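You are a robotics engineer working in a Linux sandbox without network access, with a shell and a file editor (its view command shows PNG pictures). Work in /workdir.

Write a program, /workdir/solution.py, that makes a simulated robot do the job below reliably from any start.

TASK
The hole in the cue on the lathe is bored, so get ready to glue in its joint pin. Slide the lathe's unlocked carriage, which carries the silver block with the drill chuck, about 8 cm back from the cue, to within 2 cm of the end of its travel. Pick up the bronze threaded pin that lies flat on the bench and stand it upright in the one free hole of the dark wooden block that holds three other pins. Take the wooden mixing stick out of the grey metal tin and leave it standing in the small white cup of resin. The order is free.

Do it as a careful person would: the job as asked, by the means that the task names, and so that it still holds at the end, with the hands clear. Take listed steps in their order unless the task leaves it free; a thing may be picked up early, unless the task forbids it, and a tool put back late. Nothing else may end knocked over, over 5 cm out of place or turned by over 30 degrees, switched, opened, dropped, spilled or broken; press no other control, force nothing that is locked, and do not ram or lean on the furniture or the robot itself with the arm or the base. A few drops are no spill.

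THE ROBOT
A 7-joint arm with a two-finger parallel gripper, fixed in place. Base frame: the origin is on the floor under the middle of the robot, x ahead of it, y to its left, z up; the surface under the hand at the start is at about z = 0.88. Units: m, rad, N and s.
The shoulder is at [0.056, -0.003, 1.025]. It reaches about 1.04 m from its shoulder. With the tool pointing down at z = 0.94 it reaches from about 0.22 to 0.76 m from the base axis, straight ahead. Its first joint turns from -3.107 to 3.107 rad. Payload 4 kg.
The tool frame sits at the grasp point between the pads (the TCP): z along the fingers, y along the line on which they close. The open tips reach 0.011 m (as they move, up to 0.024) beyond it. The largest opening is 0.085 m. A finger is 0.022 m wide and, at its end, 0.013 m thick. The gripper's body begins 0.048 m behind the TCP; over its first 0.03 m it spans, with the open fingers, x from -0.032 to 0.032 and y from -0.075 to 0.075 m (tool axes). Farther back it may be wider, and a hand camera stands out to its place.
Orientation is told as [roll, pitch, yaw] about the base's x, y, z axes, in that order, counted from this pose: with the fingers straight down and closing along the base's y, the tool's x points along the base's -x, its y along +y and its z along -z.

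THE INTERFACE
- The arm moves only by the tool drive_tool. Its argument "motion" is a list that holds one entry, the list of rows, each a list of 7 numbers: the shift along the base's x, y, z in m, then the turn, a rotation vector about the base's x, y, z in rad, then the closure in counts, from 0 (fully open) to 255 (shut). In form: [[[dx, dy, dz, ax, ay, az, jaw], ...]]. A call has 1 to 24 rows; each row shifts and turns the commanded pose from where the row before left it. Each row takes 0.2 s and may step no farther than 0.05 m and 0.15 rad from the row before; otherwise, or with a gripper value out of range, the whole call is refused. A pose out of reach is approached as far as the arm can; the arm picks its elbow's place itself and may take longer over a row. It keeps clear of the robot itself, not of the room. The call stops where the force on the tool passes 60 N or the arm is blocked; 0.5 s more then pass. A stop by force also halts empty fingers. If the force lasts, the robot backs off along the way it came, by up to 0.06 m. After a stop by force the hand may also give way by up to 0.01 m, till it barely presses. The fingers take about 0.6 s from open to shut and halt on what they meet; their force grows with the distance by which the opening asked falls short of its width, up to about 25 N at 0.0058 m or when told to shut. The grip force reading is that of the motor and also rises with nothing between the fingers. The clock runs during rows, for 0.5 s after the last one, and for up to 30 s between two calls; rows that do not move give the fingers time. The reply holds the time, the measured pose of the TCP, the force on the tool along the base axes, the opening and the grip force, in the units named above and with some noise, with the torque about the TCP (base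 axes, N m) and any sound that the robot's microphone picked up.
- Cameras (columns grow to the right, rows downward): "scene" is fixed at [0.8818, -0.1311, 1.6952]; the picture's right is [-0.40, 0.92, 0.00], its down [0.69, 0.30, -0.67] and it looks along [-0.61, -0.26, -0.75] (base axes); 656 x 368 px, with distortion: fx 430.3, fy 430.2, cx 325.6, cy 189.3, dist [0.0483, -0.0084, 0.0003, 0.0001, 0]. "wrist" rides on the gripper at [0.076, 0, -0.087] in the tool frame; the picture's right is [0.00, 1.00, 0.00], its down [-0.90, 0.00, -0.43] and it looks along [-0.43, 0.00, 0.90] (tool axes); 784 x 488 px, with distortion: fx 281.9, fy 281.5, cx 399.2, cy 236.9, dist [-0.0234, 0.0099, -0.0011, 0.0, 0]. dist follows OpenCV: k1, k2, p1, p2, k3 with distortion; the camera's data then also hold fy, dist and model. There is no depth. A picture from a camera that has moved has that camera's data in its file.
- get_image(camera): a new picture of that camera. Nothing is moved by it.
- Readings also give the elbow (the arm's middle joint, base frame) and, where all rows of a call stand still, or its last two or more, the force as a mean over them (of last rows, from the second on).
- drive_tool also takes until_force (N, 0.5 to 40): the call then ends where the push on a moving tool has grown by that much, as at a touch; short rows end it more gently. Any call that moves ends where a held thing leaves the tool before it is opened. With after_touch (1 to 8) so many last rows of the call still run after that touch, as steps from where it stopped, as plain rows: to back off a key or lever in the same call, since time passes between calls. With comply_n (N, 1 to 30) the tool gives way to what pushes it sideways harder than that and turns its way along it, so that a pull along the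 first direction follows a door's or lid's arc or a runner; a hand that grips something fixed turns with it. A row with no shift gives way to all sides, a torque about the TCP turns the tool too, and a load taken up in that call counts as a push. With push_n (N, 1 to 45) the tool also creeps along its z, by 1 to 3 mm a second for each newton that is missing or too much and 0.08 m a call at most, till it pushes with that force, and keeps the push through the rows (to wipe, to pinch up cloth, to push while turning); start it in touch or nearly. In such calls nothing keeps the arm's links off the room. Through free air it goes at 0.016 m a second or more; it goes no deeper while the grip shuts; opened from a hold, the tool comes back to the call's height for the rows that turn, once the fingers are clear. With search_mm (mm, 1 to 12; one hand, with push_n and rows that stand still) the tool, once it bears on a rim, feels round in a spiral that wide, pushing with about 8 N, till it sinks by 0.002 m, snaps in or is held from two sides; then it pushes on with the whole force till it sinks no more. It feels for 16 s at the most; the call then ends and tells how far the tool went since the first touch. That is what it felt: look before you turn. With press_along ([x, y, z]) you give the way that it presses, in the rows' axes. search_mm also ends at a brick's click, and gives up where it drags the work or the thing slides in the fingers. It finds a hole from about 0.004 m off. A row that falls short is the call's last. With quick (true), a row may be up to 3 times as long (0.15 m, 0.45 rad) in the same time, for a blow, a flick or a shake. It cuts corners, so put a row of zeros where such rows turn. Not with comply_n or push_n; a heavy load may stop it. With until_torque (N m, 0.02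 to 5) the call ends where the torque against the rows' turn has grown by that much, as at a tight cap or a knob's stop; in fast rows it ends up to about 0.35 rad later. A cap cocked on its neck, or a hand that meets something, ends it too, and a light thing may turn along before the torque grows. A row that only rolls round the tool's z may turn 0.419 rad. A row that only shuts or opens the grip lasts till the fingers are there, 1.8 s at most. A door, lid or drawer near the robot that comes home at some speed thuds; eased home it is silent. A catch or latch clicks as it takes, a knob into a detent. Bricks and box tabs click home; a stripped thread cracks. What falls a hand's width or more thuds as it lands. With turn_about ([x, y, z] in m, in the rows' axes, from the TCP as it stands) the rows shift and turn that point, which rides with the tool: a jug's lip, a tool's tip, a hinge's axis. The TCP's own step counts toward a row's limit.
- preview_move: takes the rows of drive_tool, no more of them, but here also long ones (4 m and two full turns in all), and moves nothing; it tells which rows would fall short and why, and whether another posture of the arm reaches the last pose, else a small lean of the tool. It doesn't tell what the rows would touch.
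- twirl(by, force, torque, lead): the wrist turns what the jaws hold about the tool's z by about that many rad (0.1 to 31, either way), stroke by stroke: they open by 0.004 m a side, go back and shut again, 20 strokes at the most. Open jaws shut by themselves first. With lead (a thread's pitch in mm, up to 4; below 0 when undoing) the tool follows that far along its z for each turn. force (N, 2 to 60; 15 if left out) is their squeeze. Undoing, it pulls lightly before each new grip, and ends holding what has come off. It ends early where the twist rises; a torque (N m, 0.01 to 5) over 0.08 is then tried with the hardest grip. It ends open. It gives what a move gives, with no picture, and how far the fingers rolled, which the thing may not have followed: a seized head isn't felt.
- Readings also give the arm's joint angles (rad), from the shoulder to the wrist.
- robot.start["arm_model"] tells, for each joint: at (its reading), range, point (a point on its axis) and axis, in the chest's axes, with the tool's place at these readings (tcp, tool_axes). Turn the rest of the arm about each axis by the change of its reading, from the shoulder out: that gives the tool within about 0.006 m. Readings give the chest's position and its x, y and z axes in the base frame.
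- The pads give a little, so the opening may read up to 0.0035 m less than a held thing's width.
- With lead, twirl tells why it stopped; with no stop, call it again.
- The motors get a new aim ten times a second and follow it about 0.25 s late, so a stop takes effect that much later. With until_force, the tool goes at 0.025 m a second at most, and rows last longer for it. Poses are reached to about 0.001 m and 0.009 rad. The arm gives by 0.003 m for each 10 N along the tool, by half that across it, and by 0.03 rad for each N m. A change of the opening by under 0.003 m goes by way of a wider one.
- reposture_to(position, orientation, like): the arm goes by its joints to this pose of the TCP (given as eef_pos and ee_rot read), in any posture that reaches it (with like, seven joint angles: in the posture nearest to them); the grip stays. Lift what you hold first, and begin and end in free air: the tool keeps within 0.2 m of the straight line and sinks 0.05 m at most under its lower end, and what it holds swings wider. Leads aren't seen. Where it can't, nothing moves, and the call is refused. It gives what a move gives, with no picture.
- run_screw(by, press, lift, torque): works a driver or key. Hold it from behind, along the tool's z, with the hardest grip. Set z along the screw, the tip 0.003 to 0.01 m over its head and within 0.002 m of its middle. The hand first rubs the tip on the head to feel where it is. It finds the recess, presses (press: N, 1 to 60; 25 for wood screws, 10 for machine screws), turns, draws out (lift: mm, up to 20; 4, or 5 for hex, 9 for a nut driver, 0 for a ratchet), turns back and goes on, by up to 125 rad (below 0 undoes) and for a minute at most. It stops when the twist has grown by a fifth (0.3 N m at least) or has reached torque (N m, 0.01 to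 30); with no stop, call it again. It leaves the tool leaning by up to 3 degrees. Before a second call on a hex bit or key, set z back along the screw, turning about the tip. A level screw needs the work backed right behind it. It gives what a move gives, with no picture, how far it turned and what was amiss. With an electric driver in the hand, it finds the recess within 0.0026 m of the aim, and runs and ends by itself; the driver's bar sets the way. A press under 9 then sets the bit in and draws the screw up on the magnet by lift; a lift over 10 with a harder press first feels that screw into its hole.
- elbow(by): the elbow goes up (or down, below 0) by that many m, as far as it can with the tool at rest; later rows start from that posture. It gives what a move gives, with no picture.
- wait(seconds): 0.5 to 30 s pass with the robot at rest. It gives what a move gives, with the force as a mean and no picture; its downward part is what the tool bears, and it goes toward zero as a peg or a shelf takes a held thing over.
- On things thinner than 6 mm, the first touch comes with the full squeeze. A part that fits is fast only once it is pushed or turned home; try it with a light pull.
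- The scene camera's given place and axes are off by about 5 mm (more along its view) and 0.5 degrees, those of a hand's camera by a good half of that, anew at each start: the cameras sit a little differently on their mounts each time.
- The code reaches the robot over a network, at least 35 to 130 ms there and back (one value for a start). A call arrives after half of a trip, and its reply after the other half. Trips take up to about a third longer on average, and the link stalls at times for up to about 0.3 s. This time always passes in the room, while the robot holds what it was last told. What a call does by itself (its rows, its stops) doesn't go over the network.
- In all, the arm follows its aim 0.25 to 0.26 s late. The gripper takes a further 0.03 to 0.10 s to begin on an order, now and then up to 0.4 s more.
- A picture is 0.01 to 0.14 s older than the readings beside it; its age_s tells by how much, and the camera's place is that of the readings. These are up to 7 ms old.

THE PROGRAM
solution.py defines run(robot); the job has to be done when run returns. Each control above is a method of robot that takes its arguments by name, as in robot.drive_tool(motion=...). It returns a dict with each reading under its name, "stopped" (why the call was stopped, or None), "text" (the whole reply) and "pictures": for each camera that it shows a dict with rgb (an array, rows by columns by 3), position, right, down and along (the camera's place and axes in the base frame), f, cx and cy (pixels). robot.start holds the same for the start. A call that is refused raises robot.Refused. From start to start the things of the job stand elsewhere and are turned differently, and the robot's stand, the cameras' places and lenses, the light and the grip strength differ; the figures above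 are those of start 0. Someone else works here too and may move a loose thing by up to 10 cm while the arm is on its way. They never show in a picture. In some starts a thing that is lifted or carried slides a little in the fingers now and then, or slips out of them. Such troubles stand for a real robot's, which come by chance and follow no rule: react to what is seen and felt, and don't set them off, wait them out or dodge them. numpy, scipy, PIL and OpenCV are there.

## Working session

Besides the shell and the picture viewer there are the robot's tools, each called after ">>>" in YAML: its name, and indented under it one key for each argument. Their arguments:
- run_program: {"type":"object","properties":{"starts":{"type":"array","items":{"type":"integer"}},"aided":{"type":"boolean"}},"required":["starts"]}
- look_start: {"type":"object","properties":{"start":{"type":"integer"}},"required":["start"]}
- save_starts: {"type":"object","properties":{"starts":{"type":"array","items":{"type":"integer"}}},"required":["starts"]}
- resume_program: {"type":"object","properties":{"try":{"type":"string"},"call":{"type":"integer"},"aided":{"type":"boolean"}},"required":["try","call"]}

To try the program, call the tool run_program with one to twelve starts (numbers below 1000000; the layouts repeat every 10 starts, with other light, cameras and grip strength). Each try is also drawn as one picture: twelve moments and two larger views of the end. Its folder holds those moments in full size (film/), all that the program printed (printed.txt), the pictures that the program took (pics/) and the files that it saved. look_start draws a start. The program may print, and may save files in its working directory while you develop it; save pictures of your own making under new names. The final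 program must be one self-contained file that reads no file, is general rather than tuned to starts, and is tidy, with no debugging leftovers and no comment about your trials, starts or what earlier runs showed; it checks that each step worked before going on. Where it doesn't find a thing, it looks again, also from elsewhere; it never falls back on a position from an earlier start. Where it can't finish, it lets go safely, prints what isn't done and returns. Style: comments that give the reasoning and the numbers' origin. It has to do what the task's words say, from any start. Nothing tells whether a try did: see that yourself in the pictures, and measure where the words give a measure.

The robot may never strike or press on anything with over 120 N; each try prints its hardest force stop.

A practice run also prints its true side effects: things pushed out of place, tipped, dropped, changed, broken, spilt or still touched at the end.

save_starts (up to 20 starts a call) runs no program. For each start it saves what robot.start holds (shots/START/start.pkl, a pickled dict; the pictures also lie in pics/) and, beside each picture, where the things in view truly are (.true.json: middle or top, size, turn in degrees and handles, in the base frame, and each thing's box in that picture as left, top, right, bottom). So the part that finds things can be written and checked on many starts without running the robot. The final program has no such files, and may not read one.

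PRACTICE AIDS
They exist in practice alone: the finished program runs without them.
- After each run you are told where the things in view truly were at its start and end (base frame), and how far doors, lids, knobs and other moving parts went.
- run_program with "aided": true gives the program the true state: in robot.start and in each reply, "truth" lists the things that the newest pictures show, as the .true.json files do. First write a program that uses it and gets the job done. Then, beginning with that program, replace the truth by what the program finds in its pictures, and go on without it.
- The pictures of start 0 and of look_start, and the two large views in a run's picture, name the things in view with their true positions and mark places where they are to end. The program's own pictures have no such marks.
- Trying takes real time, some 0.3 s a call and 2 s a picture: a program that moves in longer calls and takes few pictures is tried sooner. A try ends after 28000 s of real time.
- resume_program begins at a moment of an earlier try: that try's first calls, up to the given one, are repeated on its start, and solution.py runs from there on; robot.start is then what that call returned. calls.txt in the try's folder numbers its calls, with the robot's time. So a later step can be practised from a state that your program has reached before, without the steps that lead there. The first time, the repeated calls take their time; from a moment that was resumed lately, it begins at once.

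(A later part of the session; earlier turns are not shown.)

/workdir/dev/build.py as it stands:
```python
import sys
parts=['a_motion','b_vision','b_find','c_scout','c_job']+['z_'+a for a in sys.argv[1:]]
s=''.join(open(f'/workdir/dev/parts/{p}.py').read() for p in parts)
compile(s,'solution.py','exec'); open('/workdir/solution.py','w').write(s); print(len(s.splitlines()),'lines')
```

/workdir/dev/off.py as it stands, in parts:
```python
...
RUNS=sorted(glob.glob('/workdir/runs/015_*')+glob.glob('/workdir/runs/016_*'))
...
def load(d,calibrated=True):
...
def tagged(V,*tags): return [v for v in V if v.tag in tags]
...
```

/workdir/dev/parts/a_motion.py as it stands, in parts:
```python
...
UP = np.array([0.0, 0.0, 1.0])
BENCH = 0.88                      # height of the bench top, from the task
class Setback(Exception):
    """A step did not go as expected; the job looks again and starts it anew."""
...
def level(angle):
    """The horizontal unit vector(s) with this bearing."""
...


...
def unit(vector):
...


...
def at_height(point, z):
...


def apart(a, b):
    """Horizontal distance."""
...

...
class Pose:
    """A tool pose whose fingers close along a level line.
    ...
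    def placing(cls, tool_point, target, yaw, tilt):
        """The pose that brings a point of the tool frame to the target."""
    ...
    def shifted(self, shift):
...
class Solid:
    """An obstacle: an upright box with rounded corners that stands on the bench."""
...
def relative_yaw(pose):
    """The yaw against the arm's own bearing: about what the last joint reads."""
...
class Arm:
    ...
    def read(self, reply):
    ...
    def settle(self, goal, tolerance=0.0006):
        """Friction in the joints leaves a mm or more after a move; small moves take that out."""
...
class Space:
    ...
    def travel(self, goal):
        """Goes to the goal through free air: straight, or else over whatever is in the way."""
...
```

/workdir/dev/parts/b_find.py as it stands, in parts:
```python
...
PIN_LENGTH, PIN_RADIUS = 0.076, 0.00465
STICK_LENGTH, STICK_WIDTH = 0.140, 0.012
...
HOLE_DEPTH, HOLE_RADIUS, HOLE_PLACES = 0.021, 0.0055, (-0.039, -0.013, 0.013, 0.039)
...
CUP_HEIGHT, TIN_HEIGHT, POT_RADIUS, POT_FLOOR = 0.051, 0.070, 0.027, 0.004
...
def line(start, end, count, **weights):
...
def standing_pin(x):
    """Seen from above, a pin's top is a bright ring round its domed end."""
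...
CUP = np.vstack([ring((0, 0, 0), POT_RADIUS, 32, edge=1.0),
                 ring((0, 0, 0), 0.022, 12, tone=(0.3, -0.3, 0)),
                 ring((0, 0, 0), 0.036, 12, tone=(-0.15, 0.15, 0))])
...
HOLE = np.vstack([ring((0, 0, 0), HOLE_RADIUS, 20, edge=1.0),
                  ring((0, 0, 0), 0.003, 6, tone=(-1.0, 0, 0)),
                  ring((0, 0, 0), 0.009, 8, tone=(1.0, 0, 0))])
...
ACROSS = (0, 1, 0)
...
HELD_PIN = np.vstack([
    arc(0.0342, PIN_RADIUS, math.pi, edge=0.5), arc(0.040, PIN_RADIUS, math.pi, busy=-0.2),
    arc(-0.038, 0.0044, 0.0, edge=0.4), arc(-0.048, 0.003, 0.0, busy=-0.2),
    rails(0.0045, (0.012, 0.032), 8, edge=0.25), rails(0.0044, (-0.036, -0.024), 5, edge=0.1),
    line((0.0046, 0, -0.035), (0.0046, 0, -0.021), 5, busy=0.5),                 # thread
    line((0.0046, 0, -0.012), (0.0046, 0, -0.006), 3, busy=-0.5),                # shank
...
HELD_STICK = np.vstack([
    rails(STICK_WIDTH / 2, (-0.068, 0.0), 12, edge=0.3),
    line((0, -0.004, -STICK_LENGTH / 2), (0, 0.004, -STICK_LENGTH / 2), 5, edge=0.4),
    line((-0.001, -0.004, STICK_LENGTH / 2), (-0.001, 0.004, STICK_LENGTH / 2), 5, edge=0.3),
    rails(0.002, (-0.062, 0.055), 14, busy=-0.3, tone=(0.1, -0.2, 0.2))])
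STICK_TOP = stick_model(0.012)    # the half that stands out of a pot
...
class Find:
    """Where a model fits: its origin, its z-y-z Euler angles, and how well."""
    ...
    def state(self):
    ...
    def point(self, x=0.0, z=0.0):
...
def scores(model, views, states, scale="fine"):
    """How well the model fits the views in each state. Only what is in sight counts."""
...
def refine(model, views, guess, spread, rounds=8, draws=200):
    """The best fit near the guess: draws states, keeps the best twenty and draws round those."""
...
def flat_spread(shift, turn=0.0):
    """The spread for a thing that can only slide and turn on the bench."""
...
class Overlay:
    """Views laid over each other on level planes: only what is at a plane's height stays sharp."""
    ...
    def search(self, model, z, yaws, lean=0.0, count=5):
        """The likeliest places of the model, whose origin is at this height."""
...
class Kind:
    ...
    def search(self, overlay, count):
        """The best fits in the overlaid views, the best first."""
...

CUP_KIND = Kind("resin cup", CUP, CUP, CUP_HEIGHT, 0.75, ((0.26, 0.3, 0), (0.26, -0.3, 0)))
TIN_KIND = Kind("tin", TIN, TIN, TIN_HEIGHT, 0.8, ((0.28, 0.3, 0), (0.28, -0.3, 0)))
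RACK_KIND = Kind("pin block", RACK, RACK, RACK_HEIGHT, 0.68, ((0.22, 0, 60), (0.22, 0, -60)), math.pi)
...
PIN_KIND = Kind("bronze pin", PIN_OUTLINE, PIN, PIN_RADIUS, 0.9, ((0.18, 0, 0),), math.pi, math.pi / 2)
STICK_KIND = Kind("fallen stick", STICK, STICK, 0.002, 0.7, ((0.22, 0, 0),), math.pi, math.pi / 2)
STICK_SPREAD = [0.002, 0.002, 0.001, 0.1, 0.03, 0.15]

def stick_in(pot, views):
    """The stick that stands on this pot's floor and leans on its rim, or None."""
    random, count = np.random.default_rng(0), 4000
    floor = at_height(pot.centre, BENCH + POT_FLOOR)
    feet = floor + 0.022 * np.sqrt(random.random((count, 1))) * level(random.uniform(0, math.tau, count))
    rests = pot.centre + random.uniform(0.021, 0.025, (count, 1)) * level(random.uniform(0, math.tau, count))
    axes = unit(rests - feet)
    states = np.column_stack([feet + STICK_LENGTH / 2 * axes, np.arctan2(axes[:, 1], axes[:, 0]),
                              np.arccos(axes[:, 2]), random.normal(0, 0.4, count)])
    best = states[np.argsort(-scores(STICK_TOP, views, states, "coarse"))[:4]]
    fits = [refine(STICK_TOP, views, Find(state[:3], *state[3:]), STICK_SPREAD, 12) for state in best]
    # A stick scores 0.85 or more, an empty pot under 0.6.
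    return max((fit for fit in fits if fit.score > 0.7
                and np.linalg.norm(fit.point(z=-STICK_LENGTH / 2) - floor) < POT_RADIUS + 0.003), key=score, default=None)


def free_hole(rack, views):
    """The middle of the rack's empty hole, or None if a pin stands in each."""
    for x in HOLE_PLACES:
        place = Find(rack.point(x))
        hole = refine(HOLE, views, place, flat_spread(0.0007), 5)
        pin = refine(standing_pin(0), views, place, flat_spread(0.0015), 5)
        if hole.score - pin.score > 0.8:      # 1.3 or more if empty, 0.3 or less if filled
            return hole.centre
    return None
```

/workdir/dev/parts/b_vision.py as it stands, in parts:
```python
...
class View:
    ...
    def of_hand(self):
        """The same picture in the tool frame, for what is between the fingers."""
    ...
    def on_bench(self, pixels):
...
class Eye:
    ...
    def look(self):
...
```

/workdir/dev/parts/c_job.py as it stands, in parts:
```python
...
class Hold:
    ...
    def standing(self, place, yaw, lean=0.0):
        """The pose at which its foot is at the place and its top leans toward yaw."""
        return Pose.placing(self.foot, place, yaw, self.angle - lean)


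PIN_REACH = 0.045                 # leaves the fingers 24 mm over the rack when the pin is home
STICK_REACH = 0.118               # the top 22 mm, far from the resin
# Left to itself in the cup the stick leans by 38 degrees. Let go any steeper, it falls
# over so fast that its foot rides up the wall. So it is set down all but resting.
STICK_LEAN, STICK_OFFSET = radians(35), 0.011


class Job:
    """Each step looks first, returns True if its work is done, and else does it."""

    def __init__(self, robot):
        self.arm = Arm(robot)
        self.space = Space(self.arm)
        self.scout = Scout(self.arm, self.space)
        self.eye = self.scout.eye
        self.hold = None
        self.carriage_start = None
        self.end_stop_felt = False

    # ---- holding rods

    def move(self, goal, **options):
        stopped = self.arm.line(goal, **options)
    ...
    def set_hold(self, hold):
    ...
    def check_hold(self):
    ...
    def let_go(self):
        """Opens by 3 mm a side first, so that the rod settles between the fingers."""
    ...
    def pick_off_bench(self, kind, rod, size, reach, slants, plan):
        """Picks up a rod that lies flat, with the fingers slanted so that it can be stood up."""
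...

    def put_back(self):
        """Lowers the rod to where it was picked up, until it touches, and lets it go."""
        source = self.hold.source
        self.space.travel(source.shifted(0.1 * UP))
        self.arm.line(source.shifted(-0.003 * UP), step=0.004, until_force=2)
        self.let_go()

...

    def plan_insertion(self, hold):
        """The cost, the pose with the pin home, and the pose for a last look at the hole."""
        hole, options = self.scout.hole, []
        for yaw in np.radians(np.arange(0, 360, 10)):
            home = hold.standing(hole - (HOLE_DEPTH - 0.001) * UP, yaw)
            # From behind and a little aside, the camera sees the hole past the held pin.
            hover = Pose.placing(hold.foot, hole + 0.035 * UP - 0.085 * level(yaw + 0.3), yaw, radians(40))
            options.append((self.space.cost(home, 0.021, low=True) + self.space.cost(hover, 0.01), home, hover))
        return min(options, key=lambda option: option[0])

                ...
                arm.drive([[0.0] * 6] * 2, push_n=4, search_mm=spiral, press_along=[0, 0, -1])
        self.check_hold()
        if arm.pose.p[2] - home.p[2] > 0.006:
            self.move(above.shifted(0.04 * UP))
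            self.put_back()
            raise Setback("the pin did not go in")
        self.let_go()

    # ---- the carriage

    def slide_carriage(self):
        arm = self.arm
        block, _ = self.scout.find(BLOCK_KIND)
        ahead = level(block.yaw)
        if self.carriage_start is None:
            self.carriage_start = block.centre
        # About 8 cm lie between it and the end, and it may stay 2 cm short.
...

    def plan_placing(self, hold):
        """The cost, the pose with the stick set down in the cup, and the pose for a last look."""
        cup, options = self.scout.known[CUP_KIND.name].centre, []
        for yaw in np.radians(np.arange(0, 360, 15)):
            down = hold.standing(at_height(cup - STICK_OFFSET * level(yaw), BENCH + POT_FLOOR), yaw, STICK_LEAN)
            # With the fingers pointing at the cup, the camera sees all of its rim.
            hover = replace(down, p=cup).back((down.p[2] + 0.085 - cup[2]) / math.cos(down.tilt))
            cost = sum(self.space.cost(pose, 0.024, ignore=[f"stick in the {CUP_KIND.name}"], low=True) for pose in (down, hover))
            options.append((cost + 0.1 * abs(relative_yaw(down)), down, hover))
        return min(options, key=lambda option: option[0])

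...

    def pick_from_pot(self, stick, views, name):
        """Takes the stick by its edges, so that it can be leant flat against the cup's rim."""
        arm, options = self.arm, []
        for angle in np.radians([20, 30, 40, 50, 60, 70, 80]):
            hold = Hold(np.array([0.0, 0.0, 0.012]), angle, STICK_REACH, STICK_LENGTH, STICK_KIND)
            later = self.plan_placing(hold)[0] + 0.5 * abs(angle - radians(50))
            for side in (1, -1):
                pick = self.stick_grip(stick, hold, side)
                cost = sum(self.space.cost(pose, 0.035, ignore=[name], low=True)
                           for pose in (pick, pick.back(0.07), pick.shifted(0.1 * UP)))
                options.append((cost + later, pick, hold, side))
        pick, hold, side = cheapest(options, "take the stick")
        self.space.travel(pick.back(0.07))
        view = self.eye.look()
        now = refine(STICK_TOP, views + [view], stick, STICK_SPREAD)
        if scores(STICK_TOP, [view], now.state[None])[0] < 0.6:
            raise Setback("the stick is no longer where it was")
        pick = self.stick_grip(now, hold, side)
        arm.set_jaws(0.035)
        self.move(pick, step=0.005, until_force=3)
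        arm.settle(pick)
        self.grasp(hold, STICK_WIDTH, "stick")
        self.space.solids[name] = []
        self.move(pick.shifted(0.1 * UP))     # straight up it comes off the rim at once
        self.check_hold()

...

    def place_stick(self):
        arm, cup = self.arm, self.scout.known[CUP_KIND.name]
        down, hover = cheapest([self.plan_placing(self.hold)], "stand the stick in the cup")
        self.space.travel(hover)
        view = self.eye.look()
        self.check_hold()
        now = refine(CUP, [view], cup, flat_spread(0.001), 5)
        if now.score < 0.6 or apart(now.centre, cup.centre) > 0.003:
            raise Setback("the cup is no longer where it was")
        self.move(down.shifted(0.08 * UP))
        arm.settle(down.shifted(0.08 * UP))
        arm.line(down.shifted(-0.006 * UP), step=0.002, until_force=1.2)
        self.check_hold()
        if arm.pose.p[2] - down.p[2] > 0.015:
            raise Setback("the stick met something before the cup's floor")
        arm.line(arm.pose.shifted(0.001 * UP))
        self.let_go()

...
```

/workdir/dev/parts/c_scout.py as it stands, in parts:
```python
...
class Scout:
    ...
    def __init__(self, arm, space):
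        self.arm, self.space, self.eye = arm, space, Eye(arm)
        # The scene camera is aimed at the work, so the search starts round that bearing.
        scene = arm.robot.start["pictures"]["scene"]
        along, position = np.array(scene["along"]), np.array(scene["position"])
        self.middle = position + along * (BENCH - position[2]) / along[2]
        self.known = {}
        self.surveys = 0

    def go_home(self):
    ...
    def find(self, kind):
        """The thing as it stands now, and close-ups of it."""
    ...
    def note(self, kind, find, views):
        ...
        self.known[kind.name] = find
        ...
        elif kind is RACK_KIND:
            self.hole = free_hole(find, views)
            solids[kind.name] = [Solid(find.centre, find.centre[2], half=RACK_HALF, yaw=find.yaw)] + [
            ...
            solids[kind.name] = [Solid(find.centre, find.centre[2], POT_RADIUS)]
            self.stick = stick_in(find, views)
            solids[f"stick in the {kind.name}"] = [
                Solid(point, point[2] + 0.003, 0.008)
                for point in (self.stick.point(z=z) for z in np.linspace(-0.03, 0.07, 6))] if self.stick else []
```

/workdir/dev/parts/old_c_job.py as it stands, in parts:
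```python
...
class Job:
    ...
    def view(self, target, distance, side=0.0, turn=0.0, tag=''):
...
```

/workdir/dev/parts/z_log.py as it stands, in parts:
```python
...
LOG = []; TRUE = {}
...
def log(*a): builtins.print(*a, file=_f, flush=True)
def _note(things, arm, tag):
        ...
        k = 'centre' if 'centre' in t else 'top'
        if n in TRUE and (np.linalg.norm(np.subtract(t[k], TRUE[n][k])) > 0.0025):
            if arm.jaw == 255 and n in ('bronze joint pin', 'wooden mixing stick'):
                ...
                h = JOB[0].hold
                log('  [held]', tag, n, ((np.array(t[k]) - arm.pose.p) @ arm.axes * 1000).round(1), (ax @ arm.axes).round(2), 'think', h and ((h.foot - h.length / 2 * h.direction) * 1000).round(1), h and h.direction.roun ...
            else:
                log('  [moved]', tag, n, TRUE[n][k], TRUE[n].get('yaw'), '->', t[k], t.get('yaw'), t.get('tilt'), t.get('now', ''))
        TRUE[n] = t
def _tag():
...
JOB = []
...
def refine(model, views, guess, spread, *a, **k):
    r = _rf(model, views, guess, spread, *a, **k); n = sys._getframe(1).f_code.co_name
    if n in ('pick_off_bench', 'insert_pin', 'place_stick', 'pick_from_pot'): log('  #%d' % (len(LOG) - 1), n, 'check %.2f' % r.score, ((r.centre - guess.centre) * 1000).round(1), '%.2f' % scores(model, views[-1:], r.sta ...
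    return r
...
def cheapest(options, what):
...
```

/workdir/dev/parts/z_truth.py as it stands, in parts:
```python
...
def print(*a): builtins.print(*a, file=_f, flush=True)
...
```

```bash
cd /workdir; cp -r dev/parts dev/parts_ctx4; python - <<'EOF'
import re
p='/workdir/dev/parts/b_find.py'; s=open(p).read()
s=s.replace('''    line((0, -0.004, -STICK_LENGTH / 2), (0, 0.004, -STICK_LENGTH / 2), 5, edge=0.4),
    line((-0.001, -0.004, STICK_LENGTH / 2), (-0.001, 0.004, STICK_LENGTH / 2), 5, edge=0.3),
''','''    line((0, -0.004, -STICK_LENGTH / 2), (0, 0.004, -STICK_LENGTH / 2), 5, edge=0.4),
''')
s=s.replace("((0.26, 0.3, 0), (0.26, -0.3, 0)))","((0.26, 0.45, 0), (0.26, -0.45, 0)))").replace("((0.28, 0.3, 0), (0.28, -0.3, 0)))","((0.28, 0.45, 0), (0.28, -0.45, 0)))")
open(p,'w').write(s)
EOF
cat > dev/t17.py <<'EOF'
import sys,copy; sys.path.insert(0,'dev')
from off import *
def fit(v,model,grip,angle,reach,L,ds=0,da=0,slide=0.005,acr=0.0):
    angle+=da; reach+=ds; D=np.array([-math.sin(angle),0,math.cos(angle)]); N=np.array([D[2],0,-D[0]]); lever=reach-L/2
    spread=[[*(slide*D),0,0,0],[*(acr*N),0,0,0],[*(0.1*lever*N),0,0.1,0],[0,0.0005,0,0,0,0],[0,0,0,0.015,0,0]]
    return refine(model,[v.of_hand()],Find(grip+lever*D,0,math.pi-angle),spread,8,2000)
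which=sys.argv[1]
for d in sorted(glob.glob('runs/01[89]_*'))+RUNS:
    eye,V=load(d); out=[]
    for v in tagged(V,*(('insert_pin','preinsert') if which=='pin' else ('place_stick','precup'))):
        if which=='pin': h=v.hold or dict(grip=np.array([0.0087,0,0.0195]),angle=radians(60)); model,L,reach=HELD_PIN,PIN_LENGTH,0.045
        else: h=v.hold or dict(grip=np.array([0,0,0.012]),angle=radians(50)); model,L,reach=HELD_STICK,STICK_LENGTH,0.118
        D=np.array([-math.sin(h['angle']),0,math.cos(h['angle'])]); N=np.array([D[2],0,-D[0]])
        for ds,da,acr in ((0.008,0,0),(0,0.2,0),(0,-0.2,0),(0,0,0),(0,0,0.0015)):
            f=fit(v,model,h['grip'],h['angle'],reach,L,ds,da,0.005 if which=='pin' else 0,acr); e=(f.point(z=-L/2)-h['grip']-reach*D)*1000
            out.append('%.2f %.1f,%.1f,%.1f'%(f.score,e@D,e@N,e[1]))
        out.append('%.0f %.1f'%(np.degrees(h['angle']),np.degrees(math.pi-f.lean-h['angle'])))
    print(d[-2:],' | '.join(out))
EOF
python dev/t17.py pin; python dev/t17.py stick
cat > dev/t18.py <<'EOF'
import sys,copy; sys.path.insert(0,'dev')
from off import *
for d in sorted(glob.glob('runs/01[89]_*')):
    eye,V=load(d); R=tagged(V,'rack')
    for i in range(0,len(R)-1,2):
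        vs=R[i:i+2]; c=vs[0].on_bench(np.array([[392.,200]]))[0]
        f=RACK_KIND.search(Overlay(vs,c,0.13),4)[0]
        print(d[-2:],'%.2f'%f.score,' '.join('%.2f/%.2f'%(refine(HOLE,vs,Find(f.point(x)),flat_spread(0.0007),5).score,refine(standing_pin(0),vs,Find(f.point(x)),flat_spread(0.0015),5).score) for x in HOLE_PLACES))
EOF
python dev/t18.py
```

```text
30 1.22 -0.4,-0.5,-0.3 | 1.21 -0.2,-0.4,-0.3 | 1.21 -0.4,-0.5,-0.3 | 1.22 -0.3,-0.5,-0.3 | 1.22 2.5,0.6,-0.3 | 60 1.5
31 1.19 -0.9,-0.8,0.4 | 1.20 -0.8,-0.8,0.4 | 1.19 -1.0,-0.8,0.4 | 1.19 -1.0,-0.9,0.4 | 1.21 3.1,0.7,0.5 | 60 2.5 | 1.18 0.6,-0.7,-0.2 | 1.18 0.5,-0.7,-0.2 | 1.18 1.0,-0.5,-0.2 | 1.18 0.6,-0.6,-0.2 | 1.19 4.6,0.7,-0.2 | 60 2.5
32 1.14 0.4,2.7,-0.2 | 1.14 -0.2,2.5,-0.2 | 1.14 -0.4,2.4,-0.2 | 1.13 -0.2,2.5,-0.3 | 1.16 5.8,4.7,0.0 | 60 -1.4
33 0.99 -0.4,3.4,0.6 | 1.03 0.1,0.6,-0.3 | 1.01 -1.9,2.8,0.6 | 1.00 -1.3,3.1,0.6 | 1.07 -8.0,0.6,0.4 | 60 -6.0
36 1.22 0.5,-0.4,-0.7 | 1.22 0.4,-0.4,-0.7 | 1.22 0.9,-0.2,-0.7 | 1.21 0.6,-0.3,-0.2 | 1.24 4.6,1.0,-0.8 | 60 1.6
39 1.18 0.9,-0.1,-0.9 | 1.18 0.7,-0.2,-0.9 | 1.18 1.4,0.1,-0.9 | 1.18 0.9,-0.1,-0.9 | 1.19 3.3,0.7,-1.0 | 60 1.0
22 1.10 -1.6,-0.1,0.8 | 1.11 -1.2,0.0,0.8 | 1.10 -2.2,-0.4,0.7 | 1.10 -1.6,-0.1,0.8 | 1.16 10.1,3.8,0.9 | 60 4.3
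26 1.06 -4.4,5.5,0.4 | 1.08 -2.2,1.9,0.7 | 1.08 -8.7,3.9,0.3 | 1.07 -5.8,5.0,0.4 | 1.08 -7.8,4.3,0.3 | 60 -6.9
23 1.16 -3.1,-4.4,-0.3 | 1.17 -1.7,-3.9,-0.4 | 1.16 -2.9,-4.4,-0.3 | 1.17 -2.1,-4.1,-0.4 | 1.18 -0.3,-3.5,-0.4 | 60 6.1
24 1.18 -2.0,0.2,-0.4 | 1.19 -1.5,0.3,-0.4 | 1.15 -3.6,-0.2,-0.4 | 1.18 -2.1,0.2,-0.4 | 1.25 6.7,3.0,-0.4 | 60 2.6
27 0.87 -2.6,3.9,0.9 | 0.95 -0.5,-0.3,0.8 | 0.85 -5.3,2.9,0.8 | 0.87 -3.6,3.5,0.8 | 0.87 -0.8,4.5,0.9 | 60 -3.7
28 1.10 -1.9,0.4,0.5 | 1.10 -1.5,0.5,0.5 | 1.08 -3.1,-0.0,0.5 | 1.09 -2.0,0.3,0.6 | 1.12 4.5,2.3,0.8 | 60 1.8
29 0.97 -2.4,3.5,0.3 | 1.13 -0.6,0.2,0.4 | 0.98 -4.5,2.4,0.4 | 0.97 -3.2,3.2,0.3 | 0.98 -5.7,2.1,0.4 | 60 -4.6
30 0.71 8.0,1.9,0.0 | 0.70 1.0,1.1,-0.0 | 0.70 0.9,1.0,-0.1 | 0.71 -0.0,0.9,-0.1 | 0.76 -0.1,0.9,-0.1 | 50 -3.0
31 0.78 8.0,-0.2,-0.3 | 0.79 0.9,-1.0,-0.2 | 0.79 1.0,-1.0,-0.2 | 0.79 -0.0,-1.2,-0.4 | 0.84 -0.1,-1.1,-0.3 | 50 -2.4
32 0.45 8.0,-0.7,0.6 | 0.45 1.0,-0.1,0.6 | 0.46 1.0,-0.1,0.6 | 0.45 -0.0,-0.1,0.6 | 0.47 -0.0,-0.0,0.6 | 30 1.5
33 0.85 8.0,-0.4,0.1 | 0.84 0.9,-1.1,0.0 | 0.84 1.0,-1.1,-0.0 | 0.84 -0.0,-1.2,-0.1 | 0.90 -0.0,-1.2,-0.2 | 50 -2.1
36 0.79 8.0,4.3,-0.2 | 0.79 1.2,3.4,-0.3 | 0.79 0.7,3.4,-0.2 | 0.79 -0.0,3.3,-0.3 | 0.81 -0.1,3.3,-0.2 | 50 -3.6
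39 
22 
26 0.59 7.0,21.7,-0.8 | 0.58 1.5,20.6,-0.9 | 0.60 -1.7,20.0,-0.6 | 0.60 -1.0,20.1,-0.7 | 0.60 -1.0,20.1,-0.6 | 50 -9.6
23 0.67 8.0,0.1,-0.1 | 0.65 0.9,-0.7,-0.0 | 0.65 1.0,-0.7,-0.0 | 0.65 -0.0,-0.8,-0.1 | 0.66 -0.0,-0.8,0.1 | 50 -0.4
24 0.65 8.0,-0.3,-0.1 | 0.64 0.9,-1.1,0.1 | 0.64 1.1,-1.2,0.1 | 0.64 -0.0,-1.2,0.0 | 0.73 -0.1,-0.9,-0.1 | 50 -2.4
27 0.82 8.0,-0.8,0.8 | 0.81 0.8,-1.5,0.8 | 0.80 1.1,-1.4,0.7 | 0.80 -0.0,-1.5,0.7 | 0.89 -0.1,-1.5,0.6 | 50 -2.1
28 0.58 6.7,24.1,1.5 | 0.42 -2.4,-23.4,5.8 | 0.59 -2.2,22.6,-1.5 | 0.57 -1.3,22.8,-1.5 | 0.67 -1.2,22.8,-1.5 | 50 -10.8
29 0.87 8.0,0.7,-0.0 | 0.86 0.9,-0.2,0.1 | 0.86 1.0,-0.2,0.1 | 0.86 -0.0,-0.3,0.2 | 0.92 -0.1,-0.2,0.1 | 50 -2.6
30 0.89 0.36/0.71 0.22/0.76 0.43/0.57 1.45/0.14
30 0.99 0.44/0.62 0.36/0.80 0.35/0.76 0.47/0.48
31 1.07 0.59/0.89 0.32/0.86 0.23/0.86 1.51/0.11
31 1.02 0.51/0.86 0.06/0.84 0.44/0.79 1.41/0.07
31 1.19 0.69/0.88 0.39/0.82 0.16/0.86 0.71/0.58
32 0.90 -0.08/0.54 0.07/0.68 0.32/0.64 1.43/-0.01
32 1.15 -0.02/0.66 0.06/0.79 0.17/0.76 0.45/0.51
33 1.03 0.17/0.80 0.37/0.84 0.17/0.81 1.43/0.02
33 1.14 0.34/0.78 0.20/0.78 0.25/0.84 0.61/0.62
36 1.00 -0.05/0.74 0.35/0.76 0.25/0.72 1.41/0.01
36 1.19 0.39/0.76 0.27/0.76 0.09/0.77 0.24/0.60
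39 0.99 0.55/0.65 0.33/0.80 0.35/0.74 1.39/-0.01
39 1.15 0.50/0.73 0.35/0.78 0.28/0.76 0.45/0.54
```

```bash
cd /workdir; python - <<'EOF'
p='/workdir/dev/parts/b_find.py'; s=open(p).read()
old=s[s.index('def stick_in(pot, views):'):]
new='''def stick_in(pot, views):
    """The stick that stands on this pot's floor and leans on its rim, or None."""
    random, count = np.random.default_rng(0), 4000
    floor = at_height(pot.centre, BENCH + POT_FLOOR)
    feet = floor + 0.022 * np.sqrt(random.random((count, 1))) * level(random.uniform(0, math.tau, count))
    rests = pot.centre + random.uniform(0.021, 0.025, (count, 1)) * level(random.uniform(0, math.tau, count))
    axes = unit(rests - feet)
    states = np.column_stack([feet + STICK_LENGTH / 2 * axes, np.arctan2(axes[:, 1], axes[:, 0]),
                              np.arccos(axes[:, 2]), random.normal(0, 0.4, count)])
    best = states[np.argsort(-scores(STICK_TOP, views, states, "coarse"))[:4]]
    fits = [refine(STICK_TOP, views, Find(state[:3], *state[3:]), STICK_SPREAD, 12) for state in best]
    # In close-ups a stick scores over 1, and what lies behind an empty pot under 0.75.
    return max((fit for fit in fits if fit.score > 0.85
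                and np.linalg.norm(fit.point(z=-STICK_LENGTH / 2) - floor) < POT_RADIUS + 0.003), key=score, default=None)


def read_rack(rack, views):
    """The middle of the rack's empty hole (or None), and how many pins stand in it."""
    free, pins = None, 0
    for x in HOLE_PLACES:
        place = Find(rack.point(x))
        hole = refine(HOLE, views, place, flat_spread(0.0007), 5)
        pin = refine(standing_pin(0), views, place, flat_spread(0.002), 5)
        if hole.score - pin.score > 0.8:      # 1.3 or more if empty, 0.3 or less if filled
            free = hole.centre
        elif pin.score > 0.35:                # 0.5 or more with a pin, 0.15 or less without
            pins += 1
    return free, pins
'''
s=s.replace(old,new); open(p,'w').write(s)

p='/workdir/dev/parts/c_scout.py'; s=open(p).read()
s=s.replace('''        self.known = {}
        self.surveys = 0
''','''        self.known = {}               # name -> where the thing was last seen
        self.leads = {}               # name -> where the last survey shows something like it
        self.sticks = {}              # name of a pot -> the stick in it, or None
        self.hole, self.pins = None, 0
        self.overlay, self.surveys = None, 0
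''')
s=s.replace("self.hole = free_hole(find, views)","self.hole, self.pins = read_rack(find, views)")
s=s.replace('''            self.stick = stick_in(find, views)
            solids[f"stick in the {kind.name}"] = [
                Solid(point, point[2] + 0.003, 0.008)
                for point in (self.stick.point(z=z) for z in np.linspace(-0.03, 0.07, 6))] if self.stick else []
''','''            stick = self.sticks[kind.name] = stick_in(find, views)
            points = [stick.point(z=z) for z in np.linspace(-0.03, 0.07, 6)] if stick else []
            solids[f"stick in the {kind.name}"] = [Solid(point, point[2] + 0.003, 0.008) for point in points]
''')
open(p,'w').write(s)

p='/workdir/dev/parts/c_job.py'; s=open(p).read()
s=s.replace('''        return Pose.placing(self.foot, place, yaw, self.angle - lean)

''','''        return Pose.placing(self.foot, place, yaw, self.angle - lean)

    def as_seen(self, views):
        """The hold as the pictures show it, for a rod may turn and slide between the pads.

        The stick is seen so nearly end-on that a slide doesn't show; the touch-down finds that.
        """
        model, slide, sure = (HELD_PIN, 0.005, 1.0) if self.kind is PIN_KIND else (HELD_STICK, 0.0, 0.62)
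        lever, along = self.reach - self.length / 2, self.direction
        spread = [[*(slide * along), 0, 0, 0],
                  [*(0.1 * lever * np.cross(ACROSS, along)), 0, 0.1, 0],     # a turn about the grip
                  [0, 0.0005, 0, 0, 0, 0], [0, 0, 0, 0.015, 0, 0]]           # what the pads give
        guess = Find(self.grip + lever * along, 0.0, math.pi - self.angle)
        fit = refine(model, [view.of_hand() for view in views], guess, spread, 8, 2000)
        if fit.score < sure:
            return self
        foot, hold = fit.point(z=-self.length / 2), replace(self, angle=math.pi - fit.lean)
        reach = (foot - self.grip) @ hold.direction
        return replace(hold, reach=reach, grip=foot - reach * hold.direction)

''')
a=s.index("    def plan_insertion(self, hold):"); b=s.index("    # ---- the carriage")
s=s[:a]+'''    def plan_insertion(self, hold, yaws=np.radians(np.arange(0, 360, 10))):
        """The cost, the pose with the pin home, and the poses for a last look at pin and hole."""
        hole, options = self.scout.hole, []
        for yaw in yaws:
            home = hold.standing(hole - (HOLE_DEPTH - 0.001) * UP, yaw)
            # From behind and a little aside, the camera sees the hole past the held pin.
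            hovers = [Pose.placing(hold.foot, hole + rise * UP - back * level(yaw + aside), yaw, radians(40))
                      for rise, back, aside in ((0.045, 0.11, -0.3), (0.035, 0.085, 0.3))]
            cost = self.space.cost(home, 0.021, low=True) + max(self.space.cost(hover, 0.01) for hover in hovers)
            options.append((cost, home, hovers))
        return min(options, key=lambda option: option[0])

    def stand_pin(self):
        scout = self.scout
        scout.find(RACK_KIND)
        if scout.hole is None:
            if self.hold or scout.pins < len(HOLE_PLACES):
                raise Setback("no free hole is to be seen")
            return True
        if not self.hold:
            pin, _ = scout.find(PIN_KIND)
            self.pick_off_bench(PIN_KIND, pin, (PIN_LENGTH, 2 * PIN_RADIUS), PIN_REACH, (30, 25, 35, 40, 45),
                                self.plan_insertion)
        self.insert_pin()
        return False

    def insert_pin(self):
        hole, work = self.scout.hole, "stand the pin in its hole"
        home, hovers = cheapest([self.plan_insertion(self.hold)], work)
        now = refine(HOLE, self.last_look(hovers), Find(hole), flat_spread(0.001), 5)
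        if now.score < 0.8 or apart(now.centre, hole) > 0.003:
            raise Setback("the hole is no longer where it was")
        home, _ = cheapest([self.plan_insertion(self.hold, [home.yaw])], work)
        over = home.shifted((HOLE_DEPTH + 0.025) * UP)
        self.move(over)
        if not self.tap_in(home):
            self.misses += 1
            if self.misses % 2 == 0:          # a second look didn't help, so take a new grip
                self.move(over)
                self.put_back()
            raise Setback("the pin did not go in")
        self.let_go()

    def tap_in(self, home):
        """Taps round the aim until the pin sinks in; rubbing over the rim would drag the light rack along."""
        arm = self.arm
        clear = HOLE_DEPTH + 0.006            # over home, with room for a pin that has slid
        for offset in TAPS:
            aim = home.shifted(offset)
            self.move(aim.shifted(clear * UP), step=0.004)
            arm.settle(aim.shifted(clear * UP), 0.0004)
            stopped = arm.line(aim.shifted(-0.004 * UP), step=0.002, until_force=2)
            self.check_hold()
            if stopped and 0.004 < arm.pose.p[2] - home.p[2] < HOLE_DEPTH - 0.005:
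                # It has entered, but its thread rubs on the wall.
                arm.line(replace(arm.pose, p=at_height(arm.pose.p, home.p[2] - 0.003)), step=0.002, until_force=8)
            if arm.pose.p[2] - home.p[2] < HOLE_DEPTH / 2:     # from half way in, it drops home when let go
                return True
            clear = max(arm.pose.p[2] - home.p[2], HOLE_DEPTH - 0.001) + 0.003
            arm.line(replace(arm.pose, p=at_height(arm.pose.p, home.p[2] + clear)))
        return False

'''+s[b:]
s=s.replace('''    def put_back(self):''','''    def last_look(self, poses):
        """Pictures of where the rod is to go, which also show how it lies in the fingers now.

        Between them the background changes, so that no line on the bench passes for the rod's end.
        """
        views = []
        for pose in poses:
            self.space.travel(pose)
            views.append(self.eye.look())
        self.check_hold()
        self.set_hold(self.hold.as_seen(views))
        return views

    def put_back(self):''')
s=s.replace('''STICK_REACH = 0.118 ''','''# The pin has 0.85 mm of play a side, so taps 1.3 mm apart leave no gap for the hole to hide in.
TAPS = np.vstack([0.0013 * k * level(np.linspace(0, math.tau, max(1, 6 * k), endpoint=False)) for k in range(3)])
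STICK_REACH = 0.118 ''')
s=s.replace('''        self.end_stop_felt = False

    # ---- holding''','''        self.end_stop_felt = False
        self.misses = 0               # tries at the hole that failed
        self.stick_taken = False

    # ---- holding''')
a=s.index("    def plan_placing(self, hold):"); b=s.index("    def pick_from_pot(")
s=s[:a]+'''    def plan_placing(self, hold, yaws=np.radians(np.arange(0, 360, 15))):
        """The cost, the pose with the stick set down in the cup, and the poses for a last look."""
        cup, options = self.scout.known[CUP_KIND.name].centre, []
        for yaw in yaws:
            down = hold.standing(at_height(cup - STICK_OFFSET * level(yaw), BENCH + POT_FLOOR), yaw, STICK_LEAN)
            # With the fingers pointing at the cup, the camera sees all of its rim.
            hover = replace(down, p=cup).back((down.p[2] + 0.085 - cup[2]) / math.cos(down.tilt))
            hovers = [hover.shifted(-0.025 * level(yaw + 1)), hover]
            costs = [self.space.cost(pose, 0.024, ignore=[f"stick in the {CUP_KIND.name}"], low=True)
                     for pose in (down, *hovers)]
            options.append((costs[0] + max(costs[1:]) + 0.1 * abs(relative_yaw(down)), down, hovers))
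        return min(options, key=lambda option: option[0])

    def move_stick(self):
        scout = self.scout
        _, views = scout.find(CUP_KIND)
        if not self.hold:
            pot, stick = CUP_KIND, self.stick_taken and scout.sticks[CUP_KIND.name]
            if stick and stick.lean < radians(45):    # with its foot on the floor, 41 degrees at most
                return True
            if not stick:
                _, views = scout.find(TIN_KIND)
                pot, stick = TIN_KIND, scout.sticks[TIN_KIND.name]
            if stick:
                self.pick_from_pot(stick, views, f"stick in the {pot.name}")
            else:
                stick, _ = scout.find(STICK_KIND)
                self.pick_off_bench(STICK_KIND, stick, (STICK_LENGTH, STICK_WIDTH), STICK_REACH, (15, 0, 30),
                                    self.plan_placing)
            self.stick_taken = True
        self.place_stick()
        return False

'''+s[b:]
s=s.replace('''        for angle in np.radians([20, 30, 40, 50, 60, 70, 80]):''','''        for angle in np.radians([20, 30, 40, 50, 55, 60, 70, 80]):''')
s=s.replace('''            later = self.plan_placing(hold)[0] + 0.5 * abs(angle - radians(50))''','''            # At 42 degrees the camera would see the stick end-on.
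            later = self.plan_placing(hold)[0] + 0.5 * abs(angle - radians(55)) + 0.3 * (angle < radians(45))''')
a=s.index("    def place_stick(self):"); b=s.index("        self.move(down.shifted(0.08 * UP))")
s=s[:a]+'''    def place_stick(self):
        arm, cup, work = self.arm, self.scout.known[CUP_KIND.name], "stand the stick in the cup"
        down, hovers = cheapest([self.plan_placing(self.hold)], work)
        now = refine(CUP, self.last_look(hovers), cup, flat_spread(0.001), 5)
        if now.score < 0.6 or apart(now.centre, cup.centre) > 0.003:
            raise Setback("the cup is no longer where it was")
        down, _ = cheapest([self.plan_placing(self.hold, [down.yaw])], work)
'''+s[b:]
open(p,'w').write(s)

p='/workdir/dev/parts/z_log.py'; s=open(p).read()
s=s.replace('''    if n in ('pick_off_bench',''','''    if n == 'as_seen':
        L = sys._getframe(1).f_locals['self']; e = (r.point(z=-L.length / 2) - L.foot) * 1000; D = L.direction
        log('  #%d' % (len(LOG) - 1), 'in hand %.2f' % r.score, 'foot along/across/y %.1f %.1f %.1f' % (e @ D, e @ np.cross(ACROSS, D), e[1]), 'turn %.1f' % math.degrees(guess.lean - r.lean))
    if n in ('pick_off_bench',''')
s=s.replace('''        if n in TRUE and (np.linalg.norm''','''        if n in TRUE and (arm.jaw == 255 and n == (JOB[0].hold and ('bronze joint pin' if JOB[0].hold.kind is PIN_KIND else 'wooden mixing stick')) or np.linalg.norm''')
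a=s.index("                log('  [held]'"); b=s.index("            else:\n                log('  [moved]'")
s=s[:a]+'''                if not h: continue
                ax = ax @ arm.axes; ax = ax * np.sign(ax @ h.direction); c = (np.array(t[k]) - arm.pose.p) @ arm.axes; D = h.direction; e = (c + h.length / 2 * ax - h.foot) * 1000
                log('  [held]', tag, k, 'foot along/across/y %.1f %.1f %.1f' % (e @ D, e @ np.cross(ACROSS, D), e[1]), 'turn %.1f' % math.degrees(math.atan2(-ax[0], ax[2]) - h.angle))
'''+s[b:]
open(p,'w').write(s)
EOF
python dev/build.py log; python - <<'EOF'
import pickle
L=pickle.load(open('/workdir/runs/016_start23/views.pkl','rb'))
for e in L:
    if e['tag'] in ('preinsert','precup'): print(e['truth']['bronze joint pin'], e['truth']['wooden mixing stick'])
EOF
```

```text
1360 lines
{'name': 'bronze joint pin', 'centre': [0.424, -0.096, 0.974], 'size': [0.009, 0.009, 0.076], 'yaw': 1.0, 'tilt': 1, 'foot_top_z': [0.936, 1.012]} {'name': 'wooden mixing stick', 'centre': [0.645, -0.249, 0.953], 'size': [0.012, 0.002, 0.14], 'yaw': 45.0, 'tilt': 11, 'foot_top_z': [0.884, 1.022]}
{'name': 'bronze joint pin', 'centre': [0.424, -0.156, 0.926], 'size': [0.009, 0.009, 0.076], 'yaw': 1.0, 'tilt': 0, 'foot_top_z': [0.888, 0.964]} {'name': 'wooden mixing stick', 'centre': [0.214, -0.355, 1.015], 'size': [0.012, 0.002, 0.14], 'yaw': 30.0, 'tilt': 36, 'foot_top_z': [0.958, 1.072]}
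```

>>> run_program:
  starts: [40,49]
  aided: true

```text
start 40: the program ran to its end; ended at 295 s after 140 calls; force stops 0; side effects: none; picture: runs/020_start40/film.png
truly, at the start (base frame, m): lathe carriage middle [0.668, -0.419, 0.966], slid to 0.08 (shut 0.0, open 0.11); bronze joint pin middle [-0.01, -0.388, 0.885], turned 0.0 degrees; free hole of the pin block top [0.189, -0.41, 0.887], turned -90.0 degrees; wooden mixing stick middle [0.28, -0.632, 0.953], turned 0.0 degrees; mixing cup middle [0.211, -0.504, 0.905], turned -130.0 degrees; brass joint pin middle [0.163, -0.41, 0.926], turned -90.0 degrees; steel joint pin middle [0.137, -0.41, 0.926], turned -90.0 degrees; steel joint pin middle [0.111, -0.41, 0.926], turned -90.0 degrees; drilled pin block middle [0.15, -0.41, 0.894], turned -90.0 degrees; cork sanding block middle [0.12, -0.59, 0.893], turned -15.0 degrees; tin of mixing sticks middle [0.28, -0.61, 0.915], turned -90.0 degrees; felt buffing pad middle [-0.01, -0.58, 0.902], turned -90.0 degrees; clamp jaw middle [0.554, -0.422, 1.02], turned to -0.3 degrees (shut -25.0, open 20.0); spring clamp middle [0.554, -0.422, 0.995], turned -163.0 degrees
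truly, at the end (base frame, m): lathe carriage middle [0.589, -0.419, 0.966], slid to 0.0008 (shut 0.0, open 0.11); bronze joint pin middle [0.188, -0.41, 0.926], turned -50.0 degrees; free hole of the pin block top [0.189, -0.41, 0.887], turned -90.0 degrees; wooden mixing stick middle [0.22, -0.532, 0.94], turned 18.0 degrees; mixing cup middle [0.211, -0.504, 0.905], turned -130.0 degrees; steel joint pin middle [0.111, -0.41, 0.926], turned -90.0 degrees; steel joint pin middle [0.137, -0.41, 0.926], turned -90.0 degrees; brass joint pin middle [0.163, -0.41, 0.926], turned -90.0 degrees; drilled pin block middle [0.15, -0.41, 0.894], turned -90.0 degrees; cork sanding block middle [0.12, -0.59, 0.893], turned -15.0 degrees; felt buffing pad middle [-0.01, -0.58, 0.902], turned -90.0 degrees; tin of mixing sticks middle [0.28, -0.61, 0.915], turned -90.0 degrees; wax tin lid middle [-0.11, -0.69, 0.905], turned -90.0 degrees; tin of cue wax middle [-0.11, -0.69, 0.892], turned -90.0 degrees; clamp jaw middle [0.475, -0.422, 1.02], turned to -0.3 degrees (shut -25.0, open 20.0); clamp jaw middle [0.479, -0.506, 1.012], turned to -0.9 degrees (shut -23.0, open 20.0)
truly, parts that move: lathe carriage slides from 0 (shut) to 110 (open) mm: 80 at the start, 0 to 80 on the way, 0.8 at the end; clamp jaw turns from -25 (shut) to 20 (open) degrees: -0.3 at the start, -0.3 to -0.3 on the way, -0.3 at the end; clamp jaw turns from -25 (shut) to 20 (open) degrees: -0.3 at the start, -0.3 to -0.2 on the way, -0.2 at the end; clamp jaw turns from -23 (shut) to 20 (open) degrees: -0.9 at the start, -0.9 to -0.9 on the way, -0.9 at the end; three-wing lock knob turns from 0 (shut) to 120 (open) degrees: 0 at the start, 0 to 0 on the way, 0 at the end; readout on-off button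 slides from 0 (shut) to 2 (open) mm: -0 at the start, -0 to -0 on the way, -0 at the end; readout unit button slides from 0 (shut) to 2 (open) mm: -0 at the start, -0 to -0 on the way, -0 at the end; readout zero button slides from 0 (shut) to 2 (open) mm: -0 at the start, -0 to -0 on the way, -0 at the end
Done: the pin in its hole.
Done: the carriage slid back.
Done: the stick in the resin.

start 49: the program ran to its end; ended at 856 s after 488 calls; force stops 0; side effects: none; picture: runs/020_start49/film.png
truly, at the start (base frame, m): lathe carriage middle [0.519, 0.668, 0.966], slid to 0.08 (shut 0.0, open 0.11); bronze joint pin middle [0.488, -0.01, 0.885], turned 90.0 degrees; free hole of the pin block top [0.51, 0.189, 0.887], turned 0.0 degrees; wooden mixing stick middle [0.732, 0.28, 0.953], turned 90.0 degrees; mixing cup middle [0.397, -0.07, 0.905], turned 34.0 degrees; brass joint pin middle [0.51, 0.163, 0.926], turned 0.0 degrees; steel joint pin middle [0.51, 0.137, 0.926], turned 0.0 degrees; steel joint pin middle [0.51, 0.111, 0.926], turned 0.0 degrees; drilled pin block middle [0.51, 0.15, 0.894], turned 0.0 degrees; clamp jaw middle [0.522, 0.554, 1.02], turned to -0.3 degrees (shut -25.0, open 20.0); readout on-off button middle [0.492, 0.575, 1.017], slid to -0.0 (shut 0.0, open 0.002); spring clamp middle [0.522, 0.554, 0.995], turned -73.0 degrees; readout unit button middle [0.501, 0.575, 1.017], slid to -0.0 (shut 0.0, open 0.002); readout zero button middle [0.51, 0.575, 1.017], slid to -0.0 (shut 0.0, open 0.002); clamp jaw middle [0.606, 0.558, 1.012], turned to -0.9 degrees (shut -23.0, open 20.0); spring clamp middle [0.606, 0.557, 0.992], turned -67.0 degrees
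truly, at the end (base frame, m): lathe carriage middle [0.519, 0.589, 0.966], slid to 0.0006 (shut 0.0, open 0.11); bronze joint pin middle [0.511, 0.19, 0.926], turned 40.0 degrees; free hole of the pin block top [0.51, 0.189, 0.887], turned 0.0 degrees; wooden mixing stick middle [0.414, -0.053, 0.946], turned -134.0 degrees; mixing cup middle [0.395, -0.072, 0.905], turned 33.0 degrees; brass joint pin middle [0.51, 0.163, 0.926], turned 0.0 degrees; steel joint pin middle [0.51, 0.137, 0.926], turned 0.0 degrees; steel joint pin middle [0.51, 0.111, 0.926], turned 0.0 degrees; cork sanding block middle [0.69, 0.12, 0.893], turned 75.0 degrees; drilled pin block middle [0.51, 0.15, 0.894], turned 0.0 degrees; tin of mixing sticks middle [0.71, 0.28, 0.915], turned 0.0 degrees; felt buffing pad middle [0.68, -0.01, 0.902], turned 0.0 degrees; clamp jaw middle [0.606, 0.479, 1.012], turned to -0.9 degrees (shut -23.0, open 20.0); spring clamp middle [0.606, 0.478, 0.992], turned -67.0 degrees; clamp jaw middle [0.522, 0.474, 1.02], turned to -0.3 degrees (shut -25.0, open 20.0); spring clamp middle [0.522, 0.474, 0.996], turned -73.0 degrees
truly, parts that move: lathe carriage slides from 0 (shut) to 110 (open) mm: 80 at the start, 0 to 80 on the way, 0.6 at the end; clamp jaw turns from -25 (shut) to 20 (open) degrees: -0.3 at the start, -0.3 to -0.3 on the way, -0.3 at the end; readout on-off button slides from 0 (shut) to 2 (open) mm: -0 at the start, -0 to -0 on the way, -0 at the end; readout unit button slides from 0 (shut) to 2 (open) mm: -0 at the start, -0 to -0 on the way, -0 at the end; readout zero button slides from 0 (shut) to 2 (open) mm: -0 at the start, -0 to -0 on the way, -0 at the end; clamp jaw turns from -23 (shut) to 20 (open) degrees: -0.9 at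 the start, -0.9 to -0.9 on the way, -0.9 at the end; three-wing lock knob turns from 0 (shut) to 120 (open) degrees: 0 at the start, 0 to 0 on the way, 0 at the end; carriage thumbscrew turns from 0 (shut) to 120 (open) degrees: 90 at the start, 90 to 90 on the way, 90 at the end
Done: the pin in its hole.
Done: the carriage slid back.
setback: the fallen stick is not to be seen
setback: the fallen stick is not to be seen
setback: the fallen stick is not to be seen
setback: the fallen stick is not to be seen
setback: the fallen stick is not to be seen
setback: the fallen stick is not to be seen
Not done: the stick in the resin (the fallen stick is not to be seen).
```

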